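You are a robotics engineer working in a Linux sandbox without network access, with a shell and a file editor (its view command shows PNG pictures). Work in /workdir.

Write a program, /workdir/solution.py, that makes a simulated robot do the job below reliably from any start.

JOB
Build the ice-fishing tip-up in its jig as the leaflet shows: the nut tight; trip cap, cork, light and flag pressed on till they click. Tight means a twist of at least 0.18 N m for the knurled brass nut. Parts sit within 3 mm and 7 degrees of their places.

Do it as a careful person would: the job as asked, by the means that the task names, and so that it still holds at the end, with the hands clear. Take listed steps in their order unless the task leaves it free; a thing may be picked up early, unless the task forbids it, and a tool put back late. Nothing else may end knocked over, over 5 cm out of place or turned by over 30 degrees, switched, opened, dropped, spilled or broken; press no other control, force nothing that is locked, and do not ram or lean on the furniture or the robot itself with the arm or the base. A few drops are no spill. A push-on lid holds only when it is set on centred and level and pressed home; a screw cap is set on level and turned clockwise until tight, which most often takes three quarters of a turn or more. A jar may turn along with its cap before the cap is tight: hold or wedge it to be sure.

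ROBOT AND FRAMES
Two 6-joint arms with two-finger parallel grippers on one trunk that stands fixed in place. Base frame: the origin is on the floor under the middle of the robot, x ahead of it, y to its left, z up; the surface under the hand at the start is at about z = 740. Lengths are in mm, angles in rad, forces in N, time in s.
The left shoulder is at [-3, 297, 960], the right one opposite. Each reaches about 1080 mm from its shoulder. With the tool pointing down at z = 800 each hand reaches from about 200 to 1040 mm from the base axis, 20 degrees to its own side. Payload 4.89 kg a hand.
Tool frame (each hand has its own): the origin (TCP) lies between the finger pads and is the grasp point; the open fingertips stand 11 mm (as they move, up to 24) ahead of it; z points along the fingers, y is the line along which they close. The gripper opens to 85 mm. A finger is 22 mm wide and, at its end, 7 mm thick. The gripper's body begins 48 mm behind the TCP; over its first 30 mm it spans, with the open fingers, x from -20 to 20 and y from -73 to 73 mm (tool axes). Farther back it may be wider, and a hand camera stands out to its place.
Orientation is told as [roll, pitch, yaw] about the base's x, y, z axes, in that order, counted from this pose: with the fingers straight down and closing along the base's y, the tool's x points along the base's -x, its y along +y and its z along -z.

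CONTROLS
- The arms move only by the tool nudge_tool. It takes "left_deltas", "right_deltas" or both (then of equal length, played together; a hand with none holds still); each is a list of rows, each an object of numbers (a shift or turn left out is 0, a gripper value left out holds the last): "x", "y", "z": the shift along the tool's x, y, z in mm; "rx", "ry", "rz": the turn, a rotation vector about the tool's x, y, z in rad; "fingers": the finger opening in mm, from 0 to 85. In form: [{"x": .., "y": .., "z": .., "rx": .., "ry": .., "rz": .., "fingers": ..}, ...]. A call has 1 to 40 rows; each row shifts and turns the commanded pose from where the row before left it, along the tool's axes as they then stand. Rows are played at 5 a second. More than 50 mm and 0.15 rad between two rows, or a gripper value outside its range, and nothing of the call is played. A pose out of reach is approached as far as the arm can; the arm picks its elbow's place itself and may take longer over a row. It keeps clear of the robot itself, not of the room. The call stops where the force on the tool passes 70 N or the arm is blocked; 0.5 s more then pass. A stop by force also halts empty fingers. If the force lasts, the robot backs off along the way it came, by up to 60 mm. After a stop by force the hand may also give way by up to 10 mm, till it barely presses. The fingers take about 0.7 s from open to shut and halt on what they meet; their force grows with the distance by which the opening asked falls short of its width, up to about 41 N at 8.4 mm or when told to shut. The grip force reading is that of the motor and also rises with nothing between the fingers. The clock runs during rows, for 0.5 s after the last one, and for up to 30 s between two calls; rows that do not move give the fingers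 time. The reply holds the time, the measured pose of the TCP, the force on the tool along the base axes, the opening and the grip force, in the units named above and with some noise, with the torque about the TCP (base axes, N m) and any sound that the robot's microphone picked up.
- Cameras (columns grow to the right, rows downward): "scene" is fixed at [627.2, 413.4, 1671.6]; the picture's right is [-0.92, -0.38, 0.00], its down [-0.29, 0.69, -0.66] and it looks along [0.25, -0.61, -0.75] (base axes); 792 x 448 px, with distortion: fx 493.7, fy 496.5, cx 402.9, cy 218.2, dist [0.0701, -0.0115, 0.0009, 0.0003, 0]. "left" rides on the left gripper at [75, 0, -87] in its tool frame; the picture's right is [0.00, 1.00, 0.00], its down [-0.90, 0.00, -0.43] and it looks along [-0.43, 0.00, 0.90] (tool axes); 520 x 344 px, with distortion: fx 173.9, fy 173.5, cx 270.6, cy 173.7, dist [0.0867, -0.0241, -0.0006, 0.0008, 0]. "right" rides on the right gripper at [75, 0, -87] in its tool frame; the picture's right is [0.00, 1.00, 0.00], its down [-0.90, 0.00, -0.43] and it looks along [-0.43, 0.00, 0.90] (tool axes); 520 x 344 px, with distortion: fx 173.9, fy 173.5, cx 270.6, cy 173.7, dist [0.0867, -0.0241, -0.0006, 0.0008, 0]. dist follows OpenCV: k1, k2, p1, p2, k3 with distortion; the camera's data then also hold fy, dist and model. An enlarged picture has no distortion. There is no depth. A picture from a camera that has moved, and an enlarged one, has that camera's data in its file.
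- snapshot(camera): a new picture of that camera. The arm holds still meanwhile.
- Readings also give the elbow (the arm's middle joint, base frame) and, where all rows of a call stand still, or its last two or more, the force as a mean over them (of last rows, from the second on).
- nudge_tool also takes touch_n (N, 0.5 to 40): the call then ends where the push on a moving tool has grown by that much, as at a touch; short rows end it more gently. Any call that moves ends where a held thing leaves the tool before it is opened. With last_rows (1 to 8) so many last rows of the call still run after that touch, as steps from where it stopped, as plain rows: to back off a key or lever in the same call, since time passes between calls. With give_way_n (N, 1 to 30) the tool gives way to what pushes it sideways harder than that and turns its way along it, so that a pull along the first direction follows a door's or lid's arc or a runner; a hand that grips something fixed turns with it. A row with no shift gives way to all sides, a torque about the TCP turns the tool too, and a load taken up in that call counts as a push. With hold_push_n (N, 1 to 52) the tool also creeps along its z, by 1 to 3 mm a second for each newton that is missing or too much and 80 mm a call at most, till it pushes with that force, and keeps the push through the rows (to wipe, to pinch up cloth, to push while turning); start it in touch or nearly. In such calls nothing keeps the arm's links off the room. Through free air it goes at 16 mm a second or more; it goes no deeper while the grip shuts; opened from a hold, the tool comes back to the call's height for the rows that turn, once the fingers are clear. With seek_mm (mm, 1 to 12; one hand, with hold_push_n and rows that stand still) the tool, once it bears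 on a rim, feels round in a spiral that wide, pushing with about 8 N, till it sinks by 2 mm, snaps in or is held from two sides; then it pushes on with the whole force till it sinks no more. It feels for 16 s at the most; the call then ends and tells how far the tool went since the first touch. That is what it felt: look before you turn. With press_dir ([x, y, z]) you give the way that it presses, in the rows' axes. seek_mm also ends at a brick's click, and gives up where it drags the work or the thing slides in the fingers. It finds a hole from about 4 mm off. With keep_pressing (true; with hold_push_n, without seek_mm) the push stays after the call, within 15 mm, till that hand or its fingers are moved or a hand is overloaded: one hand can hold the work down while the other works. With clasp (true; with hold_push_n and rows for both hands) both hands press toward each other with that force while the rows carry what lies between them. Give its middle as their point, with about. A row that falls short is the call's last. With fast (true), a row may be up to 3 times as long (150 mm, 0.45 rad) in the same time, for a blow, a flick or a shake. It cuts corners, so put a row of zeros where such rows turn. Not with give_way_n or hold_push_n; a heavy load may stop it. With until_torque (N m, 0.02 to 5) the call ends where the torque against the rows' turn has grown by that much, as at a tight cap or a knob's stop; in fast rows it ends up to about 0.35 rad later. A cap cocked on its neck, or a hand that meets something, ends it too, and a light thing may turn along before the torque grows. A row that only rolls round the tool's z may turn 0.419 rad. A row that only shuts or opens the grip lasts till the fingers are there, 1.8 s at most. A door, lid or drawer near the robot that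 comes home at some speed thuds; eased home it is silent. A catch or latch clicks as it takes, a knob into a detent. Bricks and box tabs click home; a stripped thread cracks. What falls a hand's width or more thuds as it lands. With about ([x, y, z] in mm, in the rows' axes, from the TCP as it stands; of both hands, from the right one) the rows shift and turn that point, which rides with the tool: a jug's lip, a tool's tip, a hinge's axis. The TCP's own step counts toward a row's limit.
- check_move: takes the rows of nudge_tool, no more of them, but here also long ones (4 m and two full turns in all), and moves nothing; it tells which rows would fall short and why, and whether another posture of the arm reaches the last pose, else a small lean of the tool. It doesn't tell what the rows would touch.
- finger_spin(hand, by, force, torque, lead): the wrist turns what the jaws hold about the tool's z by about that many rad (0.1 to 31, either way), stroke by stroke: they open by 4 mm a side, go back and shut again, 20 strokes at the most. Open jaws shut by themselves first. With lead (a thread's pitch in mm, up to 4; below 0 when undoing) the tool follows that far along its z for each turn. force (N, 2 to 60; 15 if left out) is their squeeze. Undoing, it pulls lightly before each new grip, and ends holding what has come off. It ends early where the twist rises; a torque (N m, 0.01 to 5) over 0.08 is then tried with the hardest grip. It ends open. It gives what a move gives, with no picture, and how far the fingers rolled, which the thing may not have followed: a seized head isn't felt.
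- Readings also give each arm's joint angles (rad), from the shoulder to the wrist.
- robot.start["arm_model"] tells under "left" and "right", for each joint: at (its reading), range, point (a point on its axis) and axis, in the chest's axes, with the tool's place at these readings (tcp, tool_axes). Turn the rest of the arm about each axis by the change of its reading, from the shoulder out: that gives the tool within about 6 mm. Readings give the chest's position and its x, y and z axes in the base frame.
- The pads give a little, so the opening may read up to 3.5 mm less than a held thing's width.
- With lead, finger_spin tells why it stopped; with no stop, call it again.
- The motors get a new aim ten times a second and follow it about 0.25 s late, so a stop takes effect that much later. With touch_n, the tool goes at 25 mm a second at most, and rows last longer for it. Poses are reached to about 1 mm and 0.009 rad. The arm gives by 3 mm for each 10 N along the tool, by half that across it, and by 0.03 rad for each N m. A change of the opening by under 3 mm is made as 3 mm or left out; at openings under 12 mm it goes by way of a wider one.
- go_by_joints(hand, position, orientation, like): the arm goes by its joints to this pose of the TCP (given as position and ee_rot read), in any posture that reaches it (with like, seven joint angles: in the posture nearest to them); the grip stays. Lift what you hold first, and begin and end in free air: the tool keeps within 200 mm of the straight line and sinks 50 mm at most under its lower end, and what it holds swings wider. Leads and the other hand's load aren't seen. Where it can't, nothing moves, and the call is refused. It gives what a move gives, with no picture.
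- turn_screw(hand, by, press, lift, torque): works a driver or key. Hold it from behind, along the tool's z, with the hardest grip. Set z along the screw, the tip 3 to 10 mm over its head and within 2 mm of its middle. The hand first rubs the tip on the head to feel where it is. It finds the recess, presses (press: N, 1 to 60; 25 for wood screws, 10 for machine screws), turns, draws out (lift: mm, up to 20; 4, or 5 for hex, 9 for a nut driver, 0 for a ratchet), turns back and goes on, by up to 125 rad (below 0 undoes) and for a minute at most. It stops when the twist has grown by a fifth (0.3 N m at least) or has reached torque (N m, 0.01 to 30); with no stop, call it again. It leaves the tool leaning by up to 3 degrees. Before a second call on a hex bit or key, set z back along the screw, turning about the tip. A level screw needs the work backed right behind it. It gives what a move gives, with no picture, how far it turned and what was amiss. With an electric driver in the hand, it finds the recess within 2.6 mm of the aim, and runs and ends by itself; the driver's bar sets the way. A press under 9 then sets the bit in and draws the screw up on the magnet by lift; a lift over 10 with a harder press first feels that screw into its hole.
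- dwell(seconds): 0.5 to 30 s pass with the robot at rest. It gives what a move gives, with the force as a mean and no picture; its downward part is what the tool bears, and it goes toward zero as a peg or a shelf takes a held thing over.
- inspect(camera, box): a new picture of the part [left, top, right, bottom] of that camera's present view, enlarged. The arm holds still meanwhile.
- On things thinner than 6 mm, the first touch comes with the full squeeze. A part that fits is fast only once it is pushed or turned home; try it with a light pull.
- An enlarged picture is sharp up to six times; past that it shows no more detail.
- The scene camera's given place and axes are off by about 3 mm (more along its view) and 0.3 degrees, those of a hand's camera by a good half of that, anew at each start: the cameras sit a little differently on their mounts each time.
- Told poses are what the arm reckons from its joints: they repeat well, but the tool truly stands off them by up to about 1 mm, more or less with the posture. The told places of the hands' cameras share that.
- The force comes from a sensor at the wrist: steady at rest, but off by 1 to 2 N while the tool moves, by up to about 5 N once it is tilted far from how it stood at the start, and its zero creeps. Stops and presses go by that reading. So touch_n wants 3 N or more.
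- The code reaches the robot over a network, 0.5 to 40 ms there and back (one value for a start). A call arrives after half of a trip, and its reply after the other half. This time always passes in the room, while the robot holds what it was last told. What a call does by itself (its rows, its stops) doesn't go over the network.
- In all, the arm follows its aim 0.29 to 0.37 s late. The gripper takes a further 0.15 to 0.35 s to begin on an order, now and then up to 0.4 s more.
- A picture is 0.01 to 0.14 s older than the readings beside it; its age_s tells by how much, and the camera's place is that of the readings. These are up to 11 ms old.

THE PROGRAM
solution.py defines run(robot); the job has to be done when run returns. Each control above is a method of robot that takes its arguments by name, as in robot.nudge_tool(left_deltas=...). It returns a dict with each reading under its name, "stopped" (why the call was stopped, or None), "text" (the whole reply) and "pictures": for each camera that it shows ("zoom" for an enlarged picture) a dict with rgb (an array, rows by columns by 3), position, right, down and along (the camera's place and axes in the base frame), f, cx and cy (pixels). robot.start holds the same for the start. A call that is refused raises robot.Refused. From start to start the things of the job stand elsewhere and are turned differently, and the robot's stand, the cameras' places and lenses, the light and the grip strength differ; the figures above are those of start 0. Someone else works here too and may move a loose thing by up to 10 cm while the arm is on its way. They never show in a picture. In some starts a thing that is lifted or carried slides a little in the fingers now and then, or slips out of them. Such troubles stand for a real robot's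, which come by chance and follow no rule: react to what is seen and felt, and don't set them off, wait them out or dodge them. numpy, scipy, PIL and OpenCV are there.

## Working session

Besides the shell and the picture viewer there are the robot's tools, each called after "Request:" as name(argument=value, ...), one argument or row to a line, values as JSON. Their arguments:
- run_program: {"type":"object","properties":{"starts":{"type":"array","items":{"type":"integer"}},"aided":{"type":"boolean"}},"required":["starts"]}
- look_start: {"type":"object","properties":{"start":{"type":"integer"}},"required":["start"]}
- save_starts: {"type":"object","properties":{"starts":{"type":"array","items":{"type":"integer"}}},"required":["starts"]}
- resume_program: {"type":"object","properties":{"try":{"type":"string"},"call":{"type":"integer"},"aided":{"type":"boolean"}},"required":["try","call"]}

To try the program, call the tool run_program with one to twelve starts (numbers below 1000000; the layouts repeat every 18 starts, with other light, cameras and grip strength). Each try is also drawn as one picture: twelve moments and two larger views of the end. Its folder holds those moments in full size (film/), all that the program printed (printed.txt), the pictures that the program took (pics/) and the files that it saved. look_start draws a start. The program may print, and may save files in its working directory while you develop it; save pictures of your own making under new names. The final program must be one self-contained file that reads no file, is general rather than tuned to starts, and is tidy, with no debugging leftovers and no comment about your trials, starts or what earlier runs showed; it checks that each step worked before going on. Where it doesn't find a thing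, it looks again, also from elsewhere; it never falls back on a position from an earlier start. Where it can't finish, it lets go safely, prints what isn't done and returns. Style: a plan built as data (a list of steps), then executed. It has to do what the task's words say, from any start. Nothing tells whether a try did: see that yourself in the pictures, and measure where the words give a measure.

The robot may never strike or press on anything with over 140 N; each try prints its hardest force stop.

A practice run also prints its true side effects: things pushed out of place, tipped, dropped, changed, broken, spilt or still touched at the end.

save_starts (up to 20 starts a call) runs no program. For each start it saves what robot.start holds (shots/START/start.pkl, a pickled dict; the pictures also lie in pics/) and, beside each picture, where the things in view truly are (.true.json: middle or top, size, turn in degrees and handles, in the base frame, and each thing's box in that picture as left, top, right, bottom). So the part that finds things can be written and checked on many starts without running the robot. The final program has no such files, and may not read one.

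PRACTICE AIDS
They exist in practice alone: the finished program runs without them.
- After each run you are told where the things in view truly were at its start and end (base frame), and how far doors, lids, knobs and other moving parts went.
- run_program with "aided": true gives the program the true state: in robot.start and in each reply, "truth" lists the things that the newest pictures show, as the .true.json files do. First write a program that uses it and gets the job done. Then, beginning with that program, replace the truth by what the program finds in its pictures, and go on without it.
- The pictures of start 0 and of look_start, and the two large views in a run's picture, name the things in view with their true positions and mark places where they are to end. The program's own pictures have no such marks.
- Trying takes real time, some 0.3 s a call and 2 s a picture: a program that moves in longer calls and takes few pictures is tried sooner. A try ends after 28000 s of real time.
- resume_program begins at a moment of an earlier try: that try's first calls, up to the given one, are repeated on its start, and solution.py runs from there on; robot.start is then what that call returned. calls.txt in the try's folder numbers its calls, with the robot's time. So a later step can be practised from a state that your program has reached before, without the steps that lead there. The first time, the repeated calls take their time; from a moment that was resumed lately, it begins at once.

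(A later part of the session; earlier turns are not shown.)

```bash
cd /workdir && cat src/20_parts.py src/25_plan.py; cat tools/lib.py; ls tools exp | head -80
```

```text
# ---------------------------------------------------------------------------
# The kit. A part's frame has its origin under the part and z up, as it is built in.
# ---------------------------------------------------------------------------

TABLE = 740.0
UPRIGHT, UPSIDE_DOWN, ON_SIDE = np.eye(4), turn(X, 180), turn(Y, 90)


@dataclass(frozen=True, eq=False)
class Rest:
    """A way of lying about: how the thing is tipped, after how many degrees it looks the same, and its support."""
    tipped: np.ndarray
    period: float = 360.0
    lift: float = 0.0


@dataclass(frozen=True, eq=False)
class Grip:
    """Where the pads meet a part. The frame's y is the closing line and its x runs along the part.

    A grip that doesn't build only serves to move the part. With a skew, the pads come at an angle and square it.
    """
    frame: np.ndarray
    width: float
    builds: bool = True
    skew: np.ndarray = None

    def squared(self, pose):
        """The part's pose once the fingers have shut."""
        return pose if self.skew is None else pose @ self.frame @ self.skew @ inverse(self.frame)


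@dataclass(frozen=True, eq=False)
class Thing:
    """Rests are in order of likelihood. It looks the same when turned about z by a multiple of period.

    Let go in one of its leanings, it tips over onto its next side.
    """
    name: str
    shape: Shape
    rests: tuple
    grips: tuple = ()
    period: int = 360
    reversible: bool = False
    leanings: tuple = ()

    @property
    def is_thin(self):
        return self.shape.half.min() < 3

    def likes(self, pose, step=30):
        """The poses in which it would look just as in this one."""
        sides = [UPRIGHT] + [about(self.shape.middle, UPSIDE_DOWN)] * self.reversible
        return [pose @ turn(Z, yaw) @ side for side in sides for yaw in np.arange(0, 360, self.period or step)]

    def laid(self, rest):
        """Its pose in that rest, over the origin of a table's frame."""
        middle = carry(rest.tipped, self.shape.middle)
        return shift(-middle[0], -middle[1], rest.lift - carry(rest.tipped, self.shape.hull)[:, 2].min()) @ rest.tipped


def grips_round(z, diameter, step=15, builds=True, skew=None):
    return tuple(Grip(shift(z=z) @ turn(Z, a) @ turn(Y, -90), diameter, builds, skew) for a in range(0, 180, step))


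def moving_grips(waist, *sections):
    """Further grips for a round part that lies on its side, at some (z, diameter) sections.

    Only its waist may be met askew; near an end the pads would squeeze it out.
    """
    return (sum((grips_round(*section, builds=False) for section in (waist, *sections)), ())
            + sum((grips_round(*waist, builds=False, skew=turn(Z, angle)) for angle in (-40, -25, -12, 12, 25, 40)), ()))


def grip_ends(length):
    return (Grip(shift(z=length / 2) @ turn(X, 90), length, builds=False),)


def ring(x, z, diameter, colour=None, bore=0.0):
    return Round((z - 0.05, z + 0.05), diameter, colour, bore, shift(x))


def stick(length, bridge, colour):
    """A stick along x with a half lap; bridge is the height range that is left in the middle."""
    return [Block((11.3, length / 2), 22, (0, 19.6), colour), Block((-11.3, -length / 2), 22, (0, 19.6), colour),
            Block(22.6, 22, bridge, colour), ring(0, bridge[0], 8.6), ring(0, bridge[1], 8.6)]


def stick_grips():
    """Grips for building, for a far reach at a slant, and shallow ones for turning a stick over."""
    places = (-27, 27, -60, 60, -90, 90)
    return (tuple(Grip(shift(x, 0, 10), 22.0, builds=abs(x) < 40) for x in places)
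            + tuple(Grip(shift(x, 0, 17), 22.0, False, turn(X, roll)) for x in places for roll in (-21, -13, 13, 21))
            + tuple(Grip(shift(x, 0, 1), 22.0, builds=False) for x in places)
            + tuple(Grip(shift(x, y, 10) @ turn(X, 90), 20.0, builds=False) for x in places for y in (-8, 8)))


def jig_solids():
    solids = [Block(70, 250, (0, 4.3), "wood"), Block(48, 48, (4.3, 28.2), "umber"), Block(16, 16, (28.15, 28.25))]
    for end in (-1, 1):
        solids.append(Block(40, (end * 98, end * 112), (4.3, 109.6), "wood"))
        solids += [Block((side * 11.5, side * 20), (end * 98, end * 112), (109.6, 120), "umber") for side in (-1, 1)]
    return solids


STICK_RESTS = (Rest(UPRIGHT), Rest(turn(X, 90)), Rest(turn(X, -90)), Rest(UPSIDE_DOWN))
STICK_LEANINGS = tuple(Rest(turn(X, roll)) for roll in (-36, 36, -126, 126))
WASHER_RESTS = (Rest(UPRIGHT, 0, lift=14), Rest(UPRIGHT, 0))
PEG_HOLES = {"green": -105.0, "white": -62.0, "red": 105.0}

JIG = Thing("jig", Shape(jig_solids(), 7), (Rest(UPRIGHT, 180),))
HOLDER = Thing("shaft holder", Shape([Block(200, 40, (0, 23.5), "wood")], 7), (Rest(UPRIGHT, 180),))
RACK = Thing("washer rack", Shape([Block(106, 24, (0, 3.5), "wood"), Block(106, (3, 7), (3.5, 14), "wood"),
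                                   Block(106, (-7, -3), (3.5, 14), "wood")], 5), (Rest(UPRIGHT, 180),))
STAND_SHEET = Block(420, 3, (0, 305), "paper", shift(y=-94.5) @ turn(X, -29.1))
STAND = Thing("leaflet stand", Shape([Block(420, 192, (0, 1.5), "paper"), STAND_SHEET], 18), (Rest(UPRIGHT),))
STAND_RIBS = Shape([Block(8, (-80, 0), (0, 200), pose=shift(x, 96) @ turn(X, 28)) for x in (-126, 126)], 12)

SHAFT = Thing("spool shaft", Shape([
    Block(15, 15, (0, 24), "brass"), Round((24, 28.7), 28, "brass"), Round((28.7, 127), 8, "steel"),
    Round((127, 157.5), 8, "steel"), Round((157.5, 158.5), (8, 6), "steel")], 3.5),
    (Rest(UPRIGHT, 0, lift=5), *(Rest(turn(Y, 94) @ turn(Z, roll)) for roll in (0, 30, 60))),
    grips_round(140, 8) + grips_round(100, 8) + grips_round(55, 8), 90)
SHAFT_FOOT = Shape(SHAFT.shape.solids[:2], 1.5)
SPOOL = Thing("line spool", Shape([
    Round((0, 2.6), 58, "white", 9), Round((2.6, 19.3), 51.4), Round((19.3, 22), 58, "white"),
    Round((22, 35.7), 24, "white", 9)], 4),
    (Rest(UPRIGHT, 0), Rest(UPSIDE_DOWN, 0), Rest(ON_SIDE)), grips_round(29, 24) + grips_round(13, 58) + grip_ends(36), 0)
RED_WASHER = Thing("red drag washer", Shape([Round((0, 3.8), 28, "red", 9)], 2.5),
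                   WASHER_RESTS, grips_round(3.8, 28), 0, reversible=True)
TUBE = Thing("black guide tube", Shape([Round((0, 35.7), 18, "black", 9)], 2.5),
             (Rest(UPRIGHT, 0), Rest(ON_SIDE, 180)), grips_round(26, 18) + grips_round(18, 18) + grip_ends(36), 0,
             reversible=True)
PALE_STICK = Thing("pale cross stick", Shape(stick(270, (0, 9.6), "pale"), 5),
                   STICK_RESTS, stick_grips(), 180, leanings=STICK_LEANINGS)
ORANGE_STICK = Thing("orange flag stick", Shape(
    stick(250, (10, 19.6), "orange") + [ring(x, 19.65, 20, colour, 6.3) for colour, x in PEG_HOLES.items()], 5),
    STICK_RESTS, stick_grips(), leanings=STICK_LEANINGS)
STEEL_WASHER = Thing("steel top washer", Shape([Round((0, 3.8), 22, "steel", 9)], 2.5),
                     WASHER_RESTS, grips_round(3.8, 22), 0, reversible=True)
NUT = Thing("knurled brass nut", Shape([Round((0, 3.5), 18, "brass", 8), Round((3.5, 13.7), 27.7, "brass", 8)], 2.5),
            (Rest(UPRIGHT, 0), Rest(UPSIDE_DOWN, 0), Rest(ON_SIDE)),
            grips_round(9, 28) + grips_round(4.5, 28, builds=False) + grips_round(12.7, 28, builds=False), 0)
CAP = Thing("black trip cap", Shape([
    Round((0, 17.7), 16, "black"), Round((-34, 34), 3.2, "steel", pose=shift(z=14.4) @ ON_SIDE)], 2.5),
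    (Rest(UPRIGHT, 180), Rest(UPSIDE_DOWN, 180), Rest(turn(X, 90))),
    tuple(Grip(shift(z=10) @ turn(Z, a) @ turn(Y, -90), 16.0) for a in (0, -15, 15)) + grip_ends(18)
    + tuple(Grip(shift(z=z) @ turn(Z, 90 + a) @ turn(Y, -90), width, builds=False)
            for z, width, angles in ((14.4, 68.0, [0]), (4, 16.0, range(-10, 11, 5))) for a in angles)
    + tuple(Grip(shift(x, 0, 14.4) @ turn(X, a), 4.0, builds=False) for x in (-23, 23) for a in range(0, 180, 10)),
    180, leanings=(Rest(turn(X, 20)),))
CORK = Thing("hook cork", Shape([Round((0, 14.2), 5.8, "pale"), Round((14.2, 35.8), (18.2, 20.5), "pale")], 2.5),
             (Rest(turn(Y, 86)), Rest(UPSIDE_DOWN, 0)),
             grips_round(30, 20) + moving_grips((25, 19.5), (39, 20), (6, 6), (-1, 6)) + grip_ends(36), 0)
LIGHT = Thing("green strike light", Shape([
    Round((0, 13.8), 5.7, "black"), Round((13.8, 32), 17.7, "black"), Round((32, 44), 16, "green"),
    Round((44, 49), (16, 8), "green")], 2.5), (Rest(turn(Y, 91)),),
    grips_round(30, 18) + moving_grips((28, 18), (47, 16), (39, 16), (19, 18), (6, 6), (-1, 6)) + grip_ends(49), 0)
FLAG = Thing("red signal flag", Shape([
    Round((0, 13.5), 5.7, "steel"), Round((13.5, 35.3), 20.6, "red"), Round((35.3, 113), 4.2, "white"),
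    Round((113, 127.5), 12, "red"), Block((2, 50), 1, (65, 105), "red")], 3),
    (Rest(turn(Y, 92) @ turn(Z, 80)), Rest(turn(Y, 92) @ turn(Z, -80))),
    grips_round(30, 21, step=5) + moving_grips((24, 21), (6, 6), (120, 12)))
# ---------------------------------------------------------------------------
# The leaflet, step by step.
# ---------------------------------------------------------------------------

@dataclass(frozen=True, eq=False)
class Step:
    """The part goes to seat, a pose in the frame of base. It first engages entry mm above that.

    It counts as seen there from a score of proof on.
    """
    part: Thing
    base: Thing
    seat: np.ndarray
    entry: float
    finish: str
    proof: float = 0.32

    def goal(self, bench):
        return bench.poses[self.base] @ self.seat


PLAN = [
    Step(SHAFT, JIG, shift(z=5), 24, "lay"),
    Step(SPOOL, SHAFT, shift(z=29.7), 129, "lay"),
    Step(RED_WASHER, SHAFT, shift(z=66), 93, "lay"),
    Step(TUBE, SHAFT, shift(z=70), 89, "lay"),
    Step(PALE_STICK, SHAFT, shift(z=106) @ turn(Z, 90), 53, "lay"),
    Step(ORANGE_STICK, SHAFT, shift(z=106) @ turn(Z, 180), 43, "lay"),
    Step(STEEL_WASHER, SHAFT, shift(z=126), 33, "lay", proof=0.7),
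    Step(NUT, SHAFT, shift(z=130), 29, "screw"),
    Step(CAP, SHAFT, shift(z=149.5), 9, "press"),
    Step(CORK, ORANGE_STICK, shift(PEG_HOLES["white"], 0, 6), 14, "press"),
    Step(LIGHT, ORANGE_STICK, shift(PEG_HOLES["green"], 0, 6), 14, "press", proof=0.26),
    Step(FLAG, ORANGE_STICK, shift(PEG_HOLES["red"], 0, 6), 14, "press", proof=0.2),
]
import sys,pickle,glob,time,os
os.chdir('/workdir'); sys.path.insert(0,'tools')
for _f in sorted(glob.glob('src/*.py')): exec(compile(open(_f).read(),_f,'exec'))
np.set_printoptions(precision=2,suppress=True,linewidth=160)
from sheet import sheet
def load(k):
    return pickle.load(open(glob.glob(f'runs/00[89]_start{36+k}/data.pkl')[0],'rb'))
def mkview(e,mount=None): return View(e['pic'],e['tool'],CAMERA_MOUNT if mount is None else mount,fingers_shape(round(e['w'])))
def draw(v,S,P,im=None,col=(255,255,0),r=3):
    im=v.rgb.copy() if im is None else im
    p,_=S.edges(carry(inverse(P),v.eye)); p=carry(P,p); p=p[v.local(p)[:,2]>10]
    for u in v.project(p):
        if v.inside(u): cv2.circle(im,tuple(int(round(a*4)) for a in u),r,col,-1,cv2.LINE_AA,2)
    return im
ALL={t.name:t for t in [JIG,HOLDER,RACK,SHAFT,SPOOL,RED_WASHER,TUBE,PALE_STICK,ORANGE_STICK,STEEL_WASHER,NUT,CAP,CORK,LIGHT,FLAG]}
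ALL['tip-up leaflet']=ALL['carburetor leaflet']=STAND
REF=pickle.load(open('exp/ref.pkl','rb'))
def loadfit(run,n):
    F=pickle.load(open(f'runs/{run}/fit{n:03d}.pkl','rb')); vs=[]
    for e in F['views']:
        v=View(dict(rgb=cv2.imdecode(e['jpg'],1),f=e['f'],cx=e['c'][0]+.5,cy=e['c'][1]+.5),e['tool'],inverse(e['tool'])@e['camera'],fingers_shape(e['w']))
        v.covers=[((STAND if n=='stand' else ALL[n]).shape,p) for n,p in e['covers']]; vs.append(v)
    F['views']=vs; F['thing']=ALL[F['name']]; return F
def state(run,tag):
    S=pickle.load(open(f'runs/{run}/state_{tag}.pkl','rb')); K=Kinematics.__new__(Kinematics); K.__dict__.update(S['kin'])
    return Bench(K,{ALL[n]:p for n,p in S['poses'].items()},S['stands'],S['mat'])
COL=dict(black=(0,0,0),brass=(200,160,0),green=(0,220,0),orange=(255,120,30),pale=(230,210,150),paper=(235,235,235),red=(230,0,0),steel=(150,160,180),umber=(90,60,30),white=(255,255,255),wood=(160,80,30))
def topmap(B,sc=.62,title=''):
    im=np.full((int(1150*sc),int(900*sc),3),90,np.uint8)
    px=lambda p:np.int32(np.column_stack([(p[:,0]-380)*sc,(330-p[:,1])*sc]))
    cv2.fillConvexPoly(im,px(B.mat),(110,150,125))
    for S,P in sorted(B.covers,key=lambda c:-c[0].radius):
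        for s in S.solids:
            o=px(outline_of(carry(P@s.pose,s.hull()))); cv2.fillConvexPoly(im,o,COL.get(s.colour,(60,100,60))); cv2.polylines(im,[o],True,(60,60,60))
    for r in (800,920,1000): cv2.circle(im,tuple(px(B.kinematics.base[None])[0].tolist()),int(r*sc),(0,0,255))
    cv2.putText(im,title,(8,30),0,1,(255,255,0),2); return im
exp:
M.pkl
base.py
collect.py
collect2.py
debug.py
drop.py
flips.pkl
inject.py
mats.pkl
old_build.py.txt
probe_arm.py
ref.pkl
resume.py
run1.py
seats.pkl
slides.pkl
solution_015.py
solution_034.py
solution_040.py
solution_049.py
spin.pkl
src_018
src_023
src_032
src_033
src_036
src_040
src_043
src_048
src_049

tools:
build.sh
colours.py
dims.py
dims2.py
ed.py
flips.py
leaf.py
lg.sh
lib.py
map.py
mkref.py
mont.py
rect.py
res.sh
seats.py
sheet.py
slides.py
slides2.py
spin.py
stand.py
sum.sh
takes.py
tesc.py
tfall.py
tp.sh
tplan.py
troute.py
ts.sh
tsearch.py
tsl.sh
tslide.py
tslide2.py
why.py
```

```bash
cd /workdir && cat src/90_build.py
```

```text
# ---------------------------------------------------------------------------
# Building: bring each part to its seat, finish it and check it.
# ---------------------------------------------------------------------------

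ATTEMPTS = 10
NUT_TORQUE, THREAD_PITCH = 0.3, 1.25
PRESSES = (14.0, 22.0, 32.0)
SEATED = 3.5


def is_askew(error):
    return np.hypot(*error[:2, 3]) > 4 or np.linalg.norm(turn_of(error)) > math.radians(6)


def seat_fit(views, step, goal):
    """Score and pose of a part that sits on or over its seat, however high and however turned."""
    shape, turns = step.part.shape, step.part.period and step.part is not SHAFT
    give = np.array([1, 1, 3, 1, 1, 2 if turns else 0.01])

    def fit(height, yaw):
        pose = fit_edges(views, shape, shift(z=height) @ goal @ turn(Z, yaw), give, 3.5)
        level, overall = edge_support(views, shape, pose, [Z]), edge_support(views, shape, pose)
        return level / 2 + overall / (1 if step.part is FLAG else 2) + 0.12 * (height == 0) + 0.04 * (yaw == 0), height, level, pose

    heights = range(0, min(step.entry, 40), 5)
    fits = [fit(height, 0) for height in heights]
    if turns:
        _, height, level, _ = max(fits, key=lambda result: result[0])
        widest = step.part.period / 2 if step.finish == "press" else 24
        yaws = spaced(-widest, widest, math.degrees(6 / shape.half[0]))
        fits += [fit(*place) for place in itertools.product([height] if level > BORNE_OUT else heights, yaws)]
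    _, _, level, pose = max(fits, key=lambda result: result[0])
    return (level + 0.6 * colour_support(views, shape, pose)) * (level > SEEN), pose


class Builder(Handler):
    """Offered is the transfer that last took a part toward its seat, with its goal in the seat's frame."""
    offered = None
    fastened = False

    def persist(self, work, step):
        """Repeat some work on a step till it tells that it is done."""
        for attempt in range(ATTEMPTS):
            try:
                if work(step):
                    return
            except Trouble as trouble:
                print(f"Setback: {trouble}.")
                self.free_hand()
                if attempt == 3 or isinstance(trouble, Bump):
                    self.look_again([later.part for later in PLAN[PLAN.index(step) + 1:]])
        raise Trouble(f"the {step.part.name} can't be put in place")

    def clear(self, step):
        """Before building, move a part that lies on the jig, or would be roofed or shut in by the growing tip-up."""
        part, later = step.part, foreseen(self.bench, step)
        if (pose := self.bench.poses.get(part)) is None:
            self.locate(part)
            return False
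        site = [JIG] + PARTS[:PARTS.index(part)]
        apart = min(gap((part.shape, pose), (thing.shape, fallen(thing, later.poses[thing])), 120) for thing in site)
        if apart < 120 and (apart < 10 or not (building(later, step).search(pose, EASY) or staging(later, step, later))):
            self.stage(step, self.locate(part))
        return True

    def stage(self, step, views):
        """Move a part to where it is easy to take, if there is a way."""
        if transfer := staging(self.bench, step, foreseen(self.bench, step)):
            self.take(step.part, transfer, views, fitted=False)
            self.set_down(transfer.goal, transfer.leave)
        return bool(transfer)

    def make_way(self, step):
        """Move a later part that lies close to this one or to its seat, if that can help; or else drag this one away."""
        poses, shape = self.bench.poses, step.part.shape
        gaps = {later: min(gap((later.part.shape, poses[later.part]), (shape, pose), 70)
                           for pose in (poses[step.part], step.goal(self.bench)))
                for later in PLAN[PLAN.index(step) + 1:] if later.part in poses}
        near = sorted((later for later in gaps if gaps[later] < 70), key=gaps.get)
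        bare = self.bench.but({later.part: None for later in near})
        helps = near and (building(bare, step).search(poses[step.part]) or staging(bare, step, bare))
        return helps and any(self.stage(later, self.locate(later.part)) for later in near) or self.drag(step.part)

    def fetch(self, step):
        """Take the part with a hold that builds it in; where there is none, first move it or a neighbour."""
        part = step.part
        for moves in range(4):
            views = self.locate(part)
            self.bench = replace(self.bench, ghosts=())
            planner, pose = building(self.bench, step), self.bench.poses[part]
            transfer = planner.search(pose, EASY + 2 * moves)
            if not transfer and moves < 3 and self.stage(step, views):
                continue
            if transfer := transfer or planner.search(pose):
                self.take(part, transfer, views)
                return transfer
            if not self.make_way(step):
                break
        raise Trouble(f"there is no way to take the {part.name}")

    def build(self, step):
        """One round of work on a step: bring the part, or check it and mend what is amiss."""
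        finish, mend = {"lay": (self.lay, self.lay_anew), "screw": (self.screw, self.screw_anew),
                        "press": (self.press, self.press_on_top)}[step.finish]
        pose = self.offered and self.find_on_seat(step)
        seat, clicked = step.goal(self.bench), self.offered and step.finish == "press" and self.has_clicked()
        error = None if pose is None else inverse(seat) @ pose
        if clicked and pose is None:
            self.bench = replace(self.bench, ghosts=()).but({step.part: seat})
        elif pose is None or is_askew(error) and step.finish != "lay" and not self.fastened:
            self.find_hole(step)
            transfer = self.fetch(step)
            self.enter(step, transfer)
            finish(transfer)
            return False
        else:
            transfer, pose = replace(self.offered, goal=seat @ self.offered.goal), pose @ self.offered.goal
            seated = error[2, 3] < SEATED and (self.fastened or step.finish == "lay" and not is_askew(error))
            if not (seated or clicked):
                mend(step, transfer, pose)
                return False
            if is_askew(error):
                print(f"The {step.part.name} is fast, but seems to stand askew.")
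        self.offered = None
        return True

    def find_hole(self, step):
        """Tightening and pressing shift the flag stick, so its holes are looked at anew."""
        if step.base is ORANGE_STICK:
            views = self.close_looks(step.base, carry(step.goal(self.bench), [Z * 14]), border=40)
            pose = fit_edges(views, step.base.shape, self.bench.poses[step.base], np.array([1, 1, 0.3, 0.2, 0.2, 1.5]), 4)
            if edge_support(views, step.base.shape, pose) < SEEN:
                raise Trouble(f"the hole for the {step.part.name} isn't seen")
            self.note(step.base, pose)

    def enter(self, step, transfer):
        """Set the part on the shaft or into its hole: by sight, then also by touch and feel."""
        arm, goal = self.arm, transfer.goal
        inside = step.entry - min(9, step.entry / 2)
        self.offered = replace(transfer, goal=inverse(step.goal(self.bench)) @ goal)
        self.fastened, arm.heard = False, ""
        self.bring(goal, step.entry + ENTRY_GAP)
        wiggle = partial(self.wiggle, goal, 47 if step.part is SHAFT else 3)
        for remedy in (None, None, partial(self.feel, 4), wiggle, partial(self.feel, 7)):
            if self.follow_slide() > 4:
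                self.bring(goal, step.entry + ENTRY_GAP)
                self.follow_slide()
            arm.settle(shift(z=step.entry + 5) @ goal @ inverse(self.hold.held), point=self.hold.held[:3, 3])
            self.lower(goal, max(inside - 3, transfer.slide))
            rise = step.entry - 1 - self.height(goal)
            if remedy and self.height(goal) > inside:
                remedy()
                self.lower(goal, min(self.height(goal) - 1, max(inside - 3, transfer.slide)))
            if self.height(goal) <= inside:
                return
            arm.line(shift(z=step.entry + ENTRY_GAP - self.height(goal)) @ arm.aim, 8)
            self.follow_touch(rise)
        raise Trouble(f"the {step.part.name} doesn't go in")

    def push(self, poses, force, **options):
        """Go through poses while pushing straight down."""
        self.arm.play(poses, **self.downward(force), **options)
        self.check_grip()

    def feel(self, width):
        self.push([self.arm.aim] * 2, 8, seek_mm=width)

    def wiggle(self, goal, degrees):
        """Turn the part to and fro under a light push, till its sides meet their guides."""
        start, centre = self.arm.aim, goal[:3, 3]

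        def turned(angle):
            return about(centre, turn(Z, angle)) @ start

        def is_free(angle):
            return self.bench.room(turned(angle), self.arm.opening) > 0

        limits = [max(itertools.takewhile(is_free, np.linspace(0, way * degrees, 11)[1:]), key=abs, default=0) for way in (-1, 1)]
        angles = np.clip(degrees * np.sin(np.linspace(0, 2 * math.pi, 40)), *limits)
        self.push([turned(angle) for angle in angles], TOUCH, until_torque=0.4)

    def lay(self, transfer):
        """Lower the part till it rests, or as far as the fingers have room."""
        goal = transfer.goal
        for degrees in (0, 1.2, 3):
            if degrees and self.height(goal) > transfer.slide + 3:
                self.wiggle(goal, degrees)
            if self.height(goal) > transfer.slide + 3:
                self.lower(goal, transfer.slide or -3, TOUCH + 3, 3)
        self.let_go(goal, transfer.leave)

    def hover_over(self, transfer, pose):
        """Go to where the hand left the part, and give the transfer that takes it from there."""
        transfer = replace(transfer, come=transfer.leave, opening=transfer.grip.width + LETTING_GO)
        self.set_fingers(transfer.opening)
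        self.travel(transfer.tool_at(pose, HOVER))
        return transfer

    def lay_anew(self, step, transfer, pose):
        """Take hold of a part that has stuck on its way down, lift it a little, and set it straight."""
        transfer = self.hover_over(transfer, pose)
        self.note(step.part, pose)
        self.grasp(step.part, transfer)
        self.arm.line(shift(z=3) @ self.arm.aim)
        self.arm.line(shift(z=self.height(transfer.goal)) @ transfer.goal @ inverse(self.hold.held), touch_n=2 * TOUCH)
        self.lay(transfer)

    def screw(self, transfer):
        """Lower the nut onto the thread, let go of it and tighten it."""
        self.lower(transfer.goal, 0, 4)
        height = self.height(transfer.goal)
        self.arm.fingers(transfer.grip.width + 8)
        self.note(self.hold.part, transfer.goal)
        self.hold = None
        self.tighten(transfer, height)

    def screw_anew(self, step, transfer, pose):
        """Go on turning the nut; one that went tight too high up is first turned back."""
        height = (pose - transfer.goal)[2, 3]
        self.hover_over(transfer, shift(z=height) @ transfer.goal)
        self.arm.line(transfer.tool_at(shift(z=height) @ transfer.goal), 6, touch_n=TOUCH)
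        if self.fastened:
            self.arm.call("finger_spin", hand=HAND, by=-4, force=40, torque=2 * NUT_TORQUE, lead=-THREAD_PITCH)
        self.tighten(transfer, height)

    def tighten(self, transfer, height):
        """With the hand centred on the shaft, turn the nut till the twist has risen."""
        arm = self.arm
        for _ in range(5):
            arm.settle(transfer.tool_at(shift(z=max(height, 0.5)) @ transfer.goal))
            arm.call("finger_spin", hand=HAND, by=20, force=20, torque=NUT_TORQUE, lead=THREAD_PITCH)
            self.fastened = "rose to the torque" in arm.reading["text"]
            if self.fastened:
                break
            height -= 18 * THREAD_PITCH / (2 * math.pi)
        arm.line(shift(z=HOVER) @ arm.aim, 12, touch_n=2 * TOUCH)

    def has_clicked(self):
        return "snap" in self.arm.heard or "click" in self.arm.heard

    def press(self, transfer):
        """Press the part down ever harder till it clicks, unless it slides in the fingers."""
        goal = transfer.goal
        for force in PRESSES:
            if not self.has_clicked() and self.height(goal) > -4:
                self.lower(goal, self.height(goal) - 8 - force, force)
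        self.fastened = self.has_clicked()
        self.let_go(goal, transfer.leave)

    def press_on_top(self, step, transfer, pose):
        """Press on the part's top with the shut fingertips, harder than any of the catches needs."""
        arm, others = self.arm, self.bench.but({step.part: None})
        top = carry(pose, Z * step.part.shape.hull[:, 2].max())
        azimuth = heading(top - others.kinematics.base)
        tools = [facing(top, azimuth, tilt, roll, fingertip(0), 0) for tilt in (0, 10, 20, 30) for roll in (0, 90, -90)]
        self.set_fingers(0)
        if not any(others.room(tool, 0) > 3 and self.go(shift(z=15) @ tool) for tool in tools):
            raise Trouble(f"the top of the {step.part.name} is out of reach")
        above = arm.aim
        arm.line(shift(z=-20) @ above, 2, touch_n=TOUCH)
        self.fastened = bool(arm.line(shift(z=-39) @ arm.aim, 1, touch_n=40)) or self.has_clicked()
        arm.line(above, 12)

    def find_on_seat(self, step):
        """The part's pose on or over its seat, or None. The same pictures serve to place the shaft anew."""
        part, goal, shaft = step.part, step.goal(self.bench), self.bench.poses.get(SHAFT)
        points = carry(goal, part.shape.cloud)
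        views = self.close_looks(part, np.vstack([points, carry(goal, [Z * (step.entry + 2)])]))
        score, pose = seat_fit(views, step, goal)
        if score < step.proof + 0.15 * (pose[2, 3] > goal[2, 3] + SEATED):
            if part in self.bench.poses:
                self.note(part, fallen(part, self.bench.poses[part]))
            self.bench = replace(self.bench, ghosts=tuple((part.shape, shift(z=height) @ goal) for height in (0, 15)))
            return None
        high = pose[2, 3] - goal[2, 3]
        self.bench = replace(self.bench, ghosts=()).but({part: shift(z=-high * (high < SEATED)) @ pose})
        if step.base is SHAFT:
            give = np.array([0.3, 0.3, 0.1, 0.3, 0.3, 0.01])
            self.note(SHAFT, fit_edges(self.without(views, SHAFT), SHAFT.shape, shaft, give, 2))
        return pose

    def withdraw(self):
        """Leave the hand empty, open and well clear of the work."""
        self.free_hand()
        if not any(self.go(pose) for pose in self.retreats()):
            self.arm.line(shift(z=HOVER) @ self.arm.aim, 12, touch_n=TOUCH)
        self.set_fingers(OPEN)


def park(robot):
    """Take the idle arm out of the way."""
    arm = Arm(robot, OTHER_HAND)
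    arm.line(shift(*arm.pose[:2, 3], 1150) @ FINGERS_DOWN)
    arm.line(shift(330, 520, 1150) @ FINGERS_DOWN)


def run(robot):
    builder, todo = Builder(robot), list(PLAN)
    try:
        park(robot)
        builder.survey()
        for step in PLAN[1:]:
            builder.persist(builder.clear, step)
        for step in PLAN:
            builder.persist(builder.build, step)
            todo.remove(step)
    except (Trouble, robot.Refused) as trouble:
        print(f"Giving up: {trouble}.")
    try:
        builder.withdraw()
    except (Trouble, robot.Refused) as trouble:
        print(f"The hand isn't clear: {trouble}.")
    print(f"Not done: {', '.join(step.part.name for step in todo)}." if todo else "The tip-up is built.")
```

```bash
cd /workdir && cat src/40_arm.py | sed -n 60,212p; sed -n 1,90p src/50_bench.py; cat exp/debug.py; cat runs/050_start627/pics/005_zoom.json
```

```text
        """Elbow, the wrist's three corners and the tool's pose."""
        out = np.array([math.cos(q[0]), math.sin(q[0]), 0])
        side = cross(Z, out)
        upper, fore, axis = (math.sin(a) * out + math.cos(a) * Z
                             for a in (q[1], q[1] + q[2], q[1] + q[2] - q[3] + math.pi / 2))
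        elbow = self.base + self.upper * upper
        first = elbow + self.fore * fore
        second = first + self.aside * side
        third = second + self.wrist * axis
        z = math.sin(q[4]) * cross(side, axis) + math.cos(q[4]) * side
        x = -math.cos(q[5]) * axis - math.sin(q[5]) * cross(z, axis)
        pose = np.eye(4)
        pose[:3] = np.column_stack([x, cross(z, x), z, third + self.tool * z])
        return elbow, first, second, third, pose

    def pose(self, q):
        return self.frames(q)[-1]

    def joints(self, pose, spare=0.0):
        """Joint angles for a pose, or None unless it is reached with some mm to spare."""
        x, z = pose[:3, 0], pose[:3, 2]
        centre = pose[:3, 3] - self.tool * z - self.base
        radius = math.hypot(*centre[:2])
        if radius < 2 * self.aside:
            return None
        pan = math.atan2(centre[1], centre[0]) - math.asin(self.aside / radius)
        out, side = np.array([math.cos(pan), math.sin(pan), 0]), np.array([-math.sin(pan), math.cos(pan), 0])
        if abs(z @ side) > 0.94:
            return None
        axis = unit(cross(z, side))
        first = centre - self.wrist * axis
        far, high = first @ out, first[2]
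        span = math.hypot(far, high)
        if not 200 < span < self.upper + self.fore - 4 - spare:
            return None
        elbow = math.acos((span ** 2 - self.upper ** 2 - self.fore ** 2) / (2 * self.upper * self.fore))
        shoulder = math.atan2(far, high) - math.asin(self.fore * math.sin(elbow) / span)
        pitch = shoulder + elbow + math.pi / 2 - math.atan2(axis @ out, axis[2])
        q = np.array([pan, shoulder, elbow, pitch, math.acos(z @ side), math.atan2(axis @ pose[:3, 1], -axis @ x)])
        margin = 0.03 + spare * 0.01
        return q if ((q > self.limits[:, 0] + margin) & (q < self.limits[:, 1] - margin)).all() else None

    def links(self, q):
        """Points along the middle of the arm's long links, and of the wrist housings."""
        elbow, first, second, third, _ = self.frames(q)
        side, axis = unit(second - first), unit(third - second)
        arm = [np.linspace((self.base + elbow) / 2, elbow, 8) + 138 * side, np.linspace(elbow, elbow + 138 * side, 5),
               np.linspace(elbow, first + 8 * unit(first - elbow), 20) + 7 * side]
        wrist = [np.linspace(first - 28 * side, second, 8), np.linspace(second - 28 * axis, third, 6)]
        return np.vstack(arm), np.vstack(wrist)


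def straight(start, end, step=40.0, turn_step=0.13):
    """Poses along the straight way to end, without start."""
    twist = turn_of(inverse(start) @ end)
    way = end[:3, 3] - start[:3, 3]
    n = max(1, math.ceil(max(np.linalg.norm(way) / step, np.linalg.norm(twist) / turn_step)))
    return [shift(*(way * k / n)) @ start @ turn(np.degrees(twist) * k / n) for k in range(1, n + 1)]


class Arm:
    """Sends poses to a hand as rows, and keeps its latest readings."""

    def __init__(self, robot, hand):
        self.robot, self.hand = robot, hand
        self.reading = robot.start
        self.aim = self.pose
        self.lens = robot.start["pictures"][hand]
        self.mount = CAMERA_MOUNT
        self.heard = ""

    def read(self, name):
        return np.array(self.reading[f"{self.hand}_{name}"], float)

    @property
    def pose(self):
        pose = shift(*self.read("position"))
        pose[:3, :3] = Rotation.from_euler("xyz", self.read("ee_rot")).as_matrix()
        return pose @ FINGERS_DOWN

    @property
    def opening(self):
        return float(self.read("width"))

    def call(self, control, **arguments):
        """Run a control and tell why it was stopped; afterwards the commanded pose is taken to lie near the measured one."""
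        try:
            self.reading = getattr(self.robot, control)(**arguments)
        except self.robot.Refused as refusal:
            self.aim = self.pose
            raise Trouble(f"a call was refused ({refusal})") from refusal
        self.heard += self.reading["text"]
        pose = self.pose
        lead = np.clip(self.aim[:3, 3] - pose[:3, 3], -0.6, 0.6)
        lean = np.clip(turn_of(self.aim @ inverse(pose)), -0.0045, 0.0045)
        self.aim = shift(*lead) @ about(pose[:3, 3], turn(np.degrees(lean))) @ pose
        return self.reading["stopped"] or ("a link touches something" if "leant on" in self.reading["text"] else None)

    def play(self, poses, fingers=None, **options):
        """Go through the poses; tells why the motion was stopped, or None."""
        for first in range(0, len(poses), 40):
            rows = []
            for pose in poses[first:first + 40]:
                delta = inverse(self.aim) @ pose
                rows.append(dict(zip(("x", "y", "z", "rx", "ry", "rz"), map(float, [*delta[:3, 3], *turn_of(delta)]))))
                self.aim = pose
            if fingers is not None:
                rows[0]["fingers"] = float(fingers)
            if stopped := self.call("nudge_tool", **{f"{self.hand}_deltas": rows}, **options):
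                return stopped
        return None

    def line(self, goal, step=40.0, **options):
        return self.play(straight(self.aim, goal, step), **options)

    def settle(self, goal, point=np.zeros(3)):
        """Go to a pose in free air, and work off what a point of the tool's frame is still off by."""
        for attempt in range(4):
            error = carry(goal, point) - carry(self.pose, point)
            if np.linalg.norm(turn_of(goal @ inverse(self.pose))) > 0.009 or np.linalg.norm(error) > 3:
                aim = goal
            elif np.linalg.norm(error * (1, 1, 0.6)) > 0.45 + 0.1 * attempt:
                aim = shift(*0.7 * error) @ self.aim
            else:
                return
            if self.line(aim):
                return

    def fingers(self, opening):
        self.play([self.aim], fingers=opening)

    def zoom(self, box):
        """A picture of a part of the camera's frame, as a view that remembers the tool's pose."""
        picture = self.robot.inspect(camera=self.hand, box=[int(round(v)) for v in box])["pictures"]["zoom"]
        tool = shift(*self.read("position"))
        axes = Rotation.from_matrix(np.column_stack([picture[k] for k in ("right", "down", "along")])).as_matrix()
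        tool[:3, :3] = axes @ CAMERA_MOUNT[:3, :3].T
        return View(picture, tool, self.mount, fingers_shape(round(self.opening)))

    def look(self, points, border=8.0):
        """The largest picture that holds the points with a border (mm) round them."""
        local = carry(inverse(self.pose @ self.mount), points)
        local = local[local[:, 2] > 20] if (local[:, 2] > 20).any() else np.array([Z * 100])
        flat = np.clip(local[:, :2] / local[:, 2:], -1.6, 1.6)
        square = np.minimum((flat ** 2).sum(axis=1, keepdims=True), 2.0)
        uv = flat * (1 + self.lens["dist"][0] * square + self.lens["dist"][1] * square ** 2) * self.lens["f"]
        uv += self.lens["cx"], self.lens["cy"]
        size = np.array(self.lens["rgb"].shape[1::-1])
        margin = border * self.lens["f"] / np.median(local[:, 2])
        low, high = np.clip(uv.min(axis=0) - margin, 0, size), np.clip(uv.max(axis=0) + margin, 0, size)
        half = size / 2 * np.clip(((high - low) / size).max(), 1 / 5.5, 1)
        middle = np.clip((low + high) / 2, half, size - half)
        return self.zoom([*(middle - half), *(middle + half)])
# ---------------------------------------------------------------------------
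# The bench: what stands where, how much room the arm has, and ways through the air.
# ---------------------------------------------------------------------------

class Bump(Trouble):
    """The arm has met something where free air was expected."""


@dataclass(frozen=True)
class Bench:
    """What is known to stand about, and tool poses that have led to trouble.

    Until all is found, floor keeps the arm high. Ghosts keep it out of places where a lost part may still be.
    """
    kinematics: Kinematics
    poses: dict = field(default_factory=dict)
    stands: tuple = ()
    mat: np.ndarray = None
    floor: float = TABLE
    failures: tuple = ()
    ghosts: tuple = ()

    def failed_at(self, tool):
        return sum(np.allclose(tool[:3, :3], failed[:3, :3], atol=0.3) and np.allclose(tool, failed, atol=12)
                   for failed in self.failures)

    def but(self, changes):
        """The bench as it would be with things moved, or taken away (None)."""
        poses = {thing: pose for thing, pose in {**self.poses, **changes}.items() if pose is not None}
        return replace(self, poses=poses)

    @cached_property
    def covers(self):
        return [(thing.shape, pose) for thing, pose in self.poses.items()] + [(STAND.shape, p) for p in self.stands]

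    @cached_property
    def obstacles(self):
        return self.covers + [(STAND_RIBS, pose) for pose in self.stands] + list(self.ghosts)

    @cached_property
    def boxes(self):
        """For all obstacles: the maps from the base frame to their bounding boxes, and the boxes' half sizes."""
        maps = np.array([inverse(pose @ shift(*shape.middle)) for shape, pose in self.obstacles]).reshape(-1, 4, 4)
        return maps, np.array([shape.half for shape, _ in self.obstacles]).reshape(-1, 3)

    def headroom(self, shape, pose):
        """Height of a shape over the table; beside the mat other things may lie."""
        corners = carry(pose, shape.hull)
        low = corners[:, 2].min() - self.floor
        if self.mat is not None and low < 60:
            low = (corners[:, 2] - 30 * (depth_in(self.mat, corners) < -30)).min() - self.floor
        return low

    def room_for(self, shape, pose, far):
        maps, halves = self.boxes
        relative = maps @ pose @ shift(*shape.middle)
        apart = (np.abs(relative[:, :3, 3]) - np.abs(relative[:, :3, :3]) @ shape.half - halves).max(axis=1)
        for i in np.argsort(apart):
            if far < max(apart[i], 0):
                break
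            far = gap((shape, pose), self.obstacles[i], far)
        return far

    def sunk_share(self, shape, pose):
        """The share of a shape that would lie inside other things."""
        points = carry(pose, shape.cloud)
        return np.any([other.distance(carry(inverse(place), points)) < -1 for other, place in self.covers], axis=0).mean()

    def room_round(self, points, radius, far):
        """The room round balls of some radius."""
        maps, halves = self.boxes
        far = min(far + radius, points[:, 2].min() - self.floor - 10)
        local = maps[:, :3, :3] @ points.T + maps[:, :3, 3:]
        for i in np.flatnonzero((np.abs(local) < halves[:, :, None] + far).all(axis=1).any(axis=1)):
            shape = self.obstacles[i][0]
            far = shape.nearest(local[i].T + shape.middle, far)
        return far - radius

    def room(self, tool, opening, far=12.0, load=None, passing=False):
        """The least gap round the arm at a pose; bulky parts count as nearer.

        A load is a (shape, pose in the hand) pair. In passing, the hand may come nearer to its own arm.
        """
        fingers = fingers_shape(round(opening))
        if self.headroom(fingers, tool) < 0.8 or (far := self.room_for(fingers, tool, far)) <= 0:
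            return -1.0
        far = min(self.headroom(GRIPPER_BODY, tool), self.room_for(GRIPPER_BODY, tool, far + 5)) - 5
        if far <= 0 or (joints := self.kinematics.joints(tool)) is None:
            return -1.0
        arm, wrist = self.kinematics.links(joints)
import pickle, time, re, traceback, os
np.set_printoptions(precision=2,suppress=True,linewidth=200)
LOG=open('log.txt','w'); T0=time.time(); TRUTH={}; NCALL=[0]; NPIC=[0]
NAMES={t.name:t for t in [JIG,HOLDER,RACK]+PARTS}
def log(*a): print(*a,file=LOG,flush=True)
_print=print
class Spy:
    def __init__(s,robot): s._r=robot; s.start=robot.start; s.Refused=robot.Refused
    def __getattr__(s,n):
        f=getattr(s._r,n)
        def g(**k):
            r=f(**k); NCALL[0]+=1
            for t in r.get('truth') or []: TRUTH[t['name']]=t
            if n!='inspect':
                rows=k.get('right_deltas') or []
                opt={a:(np.round(b,2).tolist() if isinstance(b,list) else b) for a,b in k.items() if not a.endswith('deltas') and a!='hand'}
                extra=[l for l in r['text'].split('\n') if l and not l.startswith(('left_','right_','clock','chest','right joints','left joints'))]
                fi=rows[0].get('fingers') if rows else None
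                ex=' '.join(extra).replace("the force on the tool changed by as much as was asked; the commanded pose now lies on the row's line, as far along as the tool got",'TOUCH').replace(' (right hand)','')
                log(f"  {NCALL[0]} {'' if n=='nudge_tool' else n} n{len(rows)}{'' if fi is None else ' f%.0f'%fi} {opt or ''} t={r['clock']:.0f} p={r['right_position']} F={r['right_force']} w={r['right_width']}", ex[:400])
            return r
        return g
def draw(v,S,P,im,col=(255,255,0),r=3):
    p,_=S.edges(carry(inverse(P),v.eye)); p=carry(P,p); p=p[v.sees(p)]
    for u in v.project(p): cv2.circle(im,tuple(int(round(a*4)) for a in u),r,col,-1,cv2.LINE_AA,2)
SHAPES={id(t.shape):t for t in NAMES.values()}
LAST={}
def record(who,t,views,pose,out,axes=np.eye(3),note=''):
    shape=t.shape
    d=(carry(out,shape.middle)-carry(pose,shape.middle))@axes; a=np.degrees(turn_of(out@inverse(pose)))@axes
    tr=TRUTH.get(t.name); NPIC[0]+=1
    log(f"FIT {NPIC[0]} {who} {t.name.split()[-1]} moved {np.round(d,1)} {np.round(a,1)} edge {edge_support(views,shape,out):.2f}/{edge_support(views,shape,out,list(axes.T)):.2f} at {np.round(out[:3,3],1)}", '' if not tr or 'centre' not in tr else f"err {np.round(carry(out,shape.middle)-tr['centre'],1)}"+(f" yaw {heading(out[:3,0]):.1f}/{tr.get('yaw')}" if who in('seat','hole') and t.period else ''),note)
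    if not views: return
    ims=[]
    for v in views[-3:]:
        im=v.rgb.copy(); draw(v,shape,out,im); ims.append(cv2.resize(im,(640,424),interpolation=cv2.INTER_AREA))
    cv2.imwrite(f'fit{NPIC[0]:03d}.jpg',np.hstack(ims)[:,:,::-1])
    pickle.dump(dict(name=t.name,who=who,pose=pose,out=out,axes=axes,views=[dict(jpg=cv2.imencode('.jpg',v.rgb,[1,97])[1],f=v.focal,c=v.centre,tool=v.tool,camera=v.camera,w=[w for w in range(90) if fingers_shape(w) is v.fingers[0]][0],covers=[(SHAPES[id(s)].name if id(s) in SHAPES else 'stand',p) for s,p in v.covers]) for v in views]),open(f'fit{NPIC[0]:03d}.pkl','wb'))
def around(cls,name,before=None,after=None):
    f=getattr(cls,name)
    def g(self,*a,**k):
        memo=before(self,*a) if before else None
        try: r=f(self,*a,**k)
        except Trouble as e:
            if after and name=='follow_slide': after(self,memo,'FAILED',*a)
            raise
        if after: after(self,memo,r,*a)
        return r
    setattr(cls,name,g)
def say(name,show=lambda *a:''): return lambda b,*a: log(f'> {name}',show(b,*a),f'[{time.time()-T0:.0f}s]')
def tdesc(b,part,tr,*a):
    t=tr.tool_at(b.bench.poses[part]); u=tr.goal@inverse(tr.held)
    return f"{part.name} cost {tr.cost:.1f} w{tr.grip.width:.0f}{' skew' if tr.grip.skew is not None else ''} tilt {angle_between(t[:3,2],-Z):.0f}/{angle_between(u[:3,2],-Z):.0f} slide {tr.slide} goal {np.round(tr.goal[:3,3],1)}"
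around(Handler,'take',say('take',tdesc)); around(Scout,'locate',say('locate',lambda b,t:t.name))
for n in ('enter','set_down','feel','wiggle','lay_anew','screw_anew','press_on_top','search','look_again','withdraw','drag','make_way'): around(Builder,n,say(n))
around(Scout,'close_looks',None,lambda b,m,r,*a:LAST.update(views=r))
around(Handler,'hand_view',None,lambda b,m,r,*a:LAST.update(views=r))
around(Scout,'refined',None,lambda b,m,r,views,t,pose,w:w<3 and record('hover',t,views[-1:],pose,r))
around(Scout,'examine',None,lambda b,m,r,t,g:record('confirm',t,r[2],g[0],r[1],note=f'n{len(g)} score {r[0]:.2f} up {np.round(r[1][2,:3],1)}'))
def held_after(who):
    def f(b,m,r):
        T=LAST['views'][0].tool; h=b.hold
        record(who,h.part,LAST['views'],T@m,T@h.held@(h.misread if who=='slide' else np.eye(4)),T[:3,:3],f"misread {np.round(T[:3,:3].T@carry(T@h.held@h.misread-T@h.held,h.part.shape.middle),1)} {r}" if who=='learn' else r if isinstance(r,str) else f'shift {r:.1f}')
    return f
around(Handler,'learn_hold',lambda b:b.hold.held,held_after('learn'))
around(Handler,'follow_slide',lambda b:b.hold.held@b.hold.misread,held_after('slide'))
def seat_after(b,m,r,st):
    vs=b.without(LAST['views'],st.part); record('seat',st.part,vs,m,m if r is None else r,note='NOT FOUND' if r is None else f'askew {is_askew(inverse(m)@r)} fastened {b.fastened}')
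around(Builder,'find_on_seat',lambda b,st:st.goal(b.bench),seat_after)
around(Builder,'find_hole',lambda b,st:b.bench.poses[st.base],lambda b,m,r,st:st.base is ORANGE_STICK and record('hole',st.base,LAST['views'],m,b.bench.poses[st.base]))
def low_before(b,goal,*a):
    p=b.arm.pose@b.hold.held; return f"from {np.round(p[:3,3]-goal[:3,3],1)} lean {np.round(np.degrees(turn_of(p@inverse(goal))),1)}"
around(Handler,'lower',low_before,lambda b,m,r,goal,*a:log('   lower',np.round(a,1),m,'height %.1f'%b.height(goal)))
def spot_after(b,m,r,thing,views,*a):
    P=b.bench.poses.get(thing); tr=TRUTH.get(thing.name)
    log('spot',thing.name,r,'' if P is None else f"q {quality(views,thing.shape,P):.2f} at {np.round(P[:3,3])} up {np.round(P[2,:3],1)} {'' if not tr else np.round(carry(P,thing.shape.middle)-tr['centre'],1)}",f'[{time.time()-T0:.0f}s]')
around(Scout,'spot',None,spot_after)
def save(b,work,st):
    pickle.dump(dict(call=NCALL[0],poses={t.name:p for t,p in b.bench.poses.items()},stands=b.bench.stands,mat=b.bench.mat,kin=b.bench.kinematics.__dict__,mount=b.arm.mount,aim=b.arm.aim,lens=b.arm.lens),open(f'state_{work.__name__}{PLAN.index(st)}.pkl','wb'))
    if work.__name__=='build': log('STEP',PLAN.index(st),st.part.name,'call',NCALL[0])
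around(Builder,'persist',save)
def print(*a,file=None,**k):
    if file is None: log('PRINT',*a)
    _print(*a,file=file,**k)
_run=run
def run(robot):
    robot=Spy(robot)
    for t in robot.start.get('truth',[]): TRUTH[t['name']]=t
    _run(robot)
{"position": [601.0, -617.3, 1167.1], "right": [0.3403, 0.9403, 0.0037], "down": [0.8482, -0.3086, 0.4305], "along": [0.406, -0.1433, -0.9026], "f": 336.9, "cx": 261.4, "cy": 321.4, "age_s": 0.052}
```

```bash
cd /workdir && cat tools/sheet.py; python3 - <<'E'
import sys,glob,cv2
sys.path.insert(0,'tools')
from sheet import sheet
fs=sorted(glob.glob('runs/050_start627/pics/*_zoom.png'))[:48]
ims=[]
for f in fs:
    im=cv2.imread(f); im=cv2.resize(im,(260,int(260*im.shape[0]/im.shape[1]))); c=cv2.copyMakeBorder(im,0,max(0,200-im.shape[0]),0,0,0)[:200]
    cv2.putText(c,f[-12:-9],(4,20),0,.7,(0,255,255),2); ims.append(c)
import numpy as np
cv2.imwrite('/tmp/m627.png',np.vstack([np.hstack(ims[i:i+6]) for i in range(0,48,6)]))
E
```

```text
import pickle,sys,numpy as np,cv2
def sheet(ims,cols,out,scale=1.0):
    h=max(i.shape[0] for i in ims); w=max(i.shape[1] for i in ims)
    rows=(len(ims)+cols-1)//cols
    S=np.zeros((rows*h,cols*w,3),np.uint8)
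    for k,i in enumerate(ims):
        S[k//cols*h:k//cols*h+i.shape[0],k%cols*w:k%cols*w+i.shape[1]]=i
    if scale!=1: S=cv2.resize(S,None,fx=scale,fy=scale,interpolation=cv2.INTER_AREA)
    cv2.imwrite(out,S[...,::-1])
if __name__=='__main__':
    d=pickle.load(open(sys.argv[1],'rb'))
    tags=sys.argv[2].split(',')
    ims=[e['pic']['rgb'] for e in d['data'] if e['tag'] in tags or (tags==['parts'] and e['tag'] not in('survey','wide','jig'))]
    sheet(ims,int(sys.argv[3]),'/tmp/s.png',float(sys.argv[4]) if len(sys.argv)>4 else 1)
```

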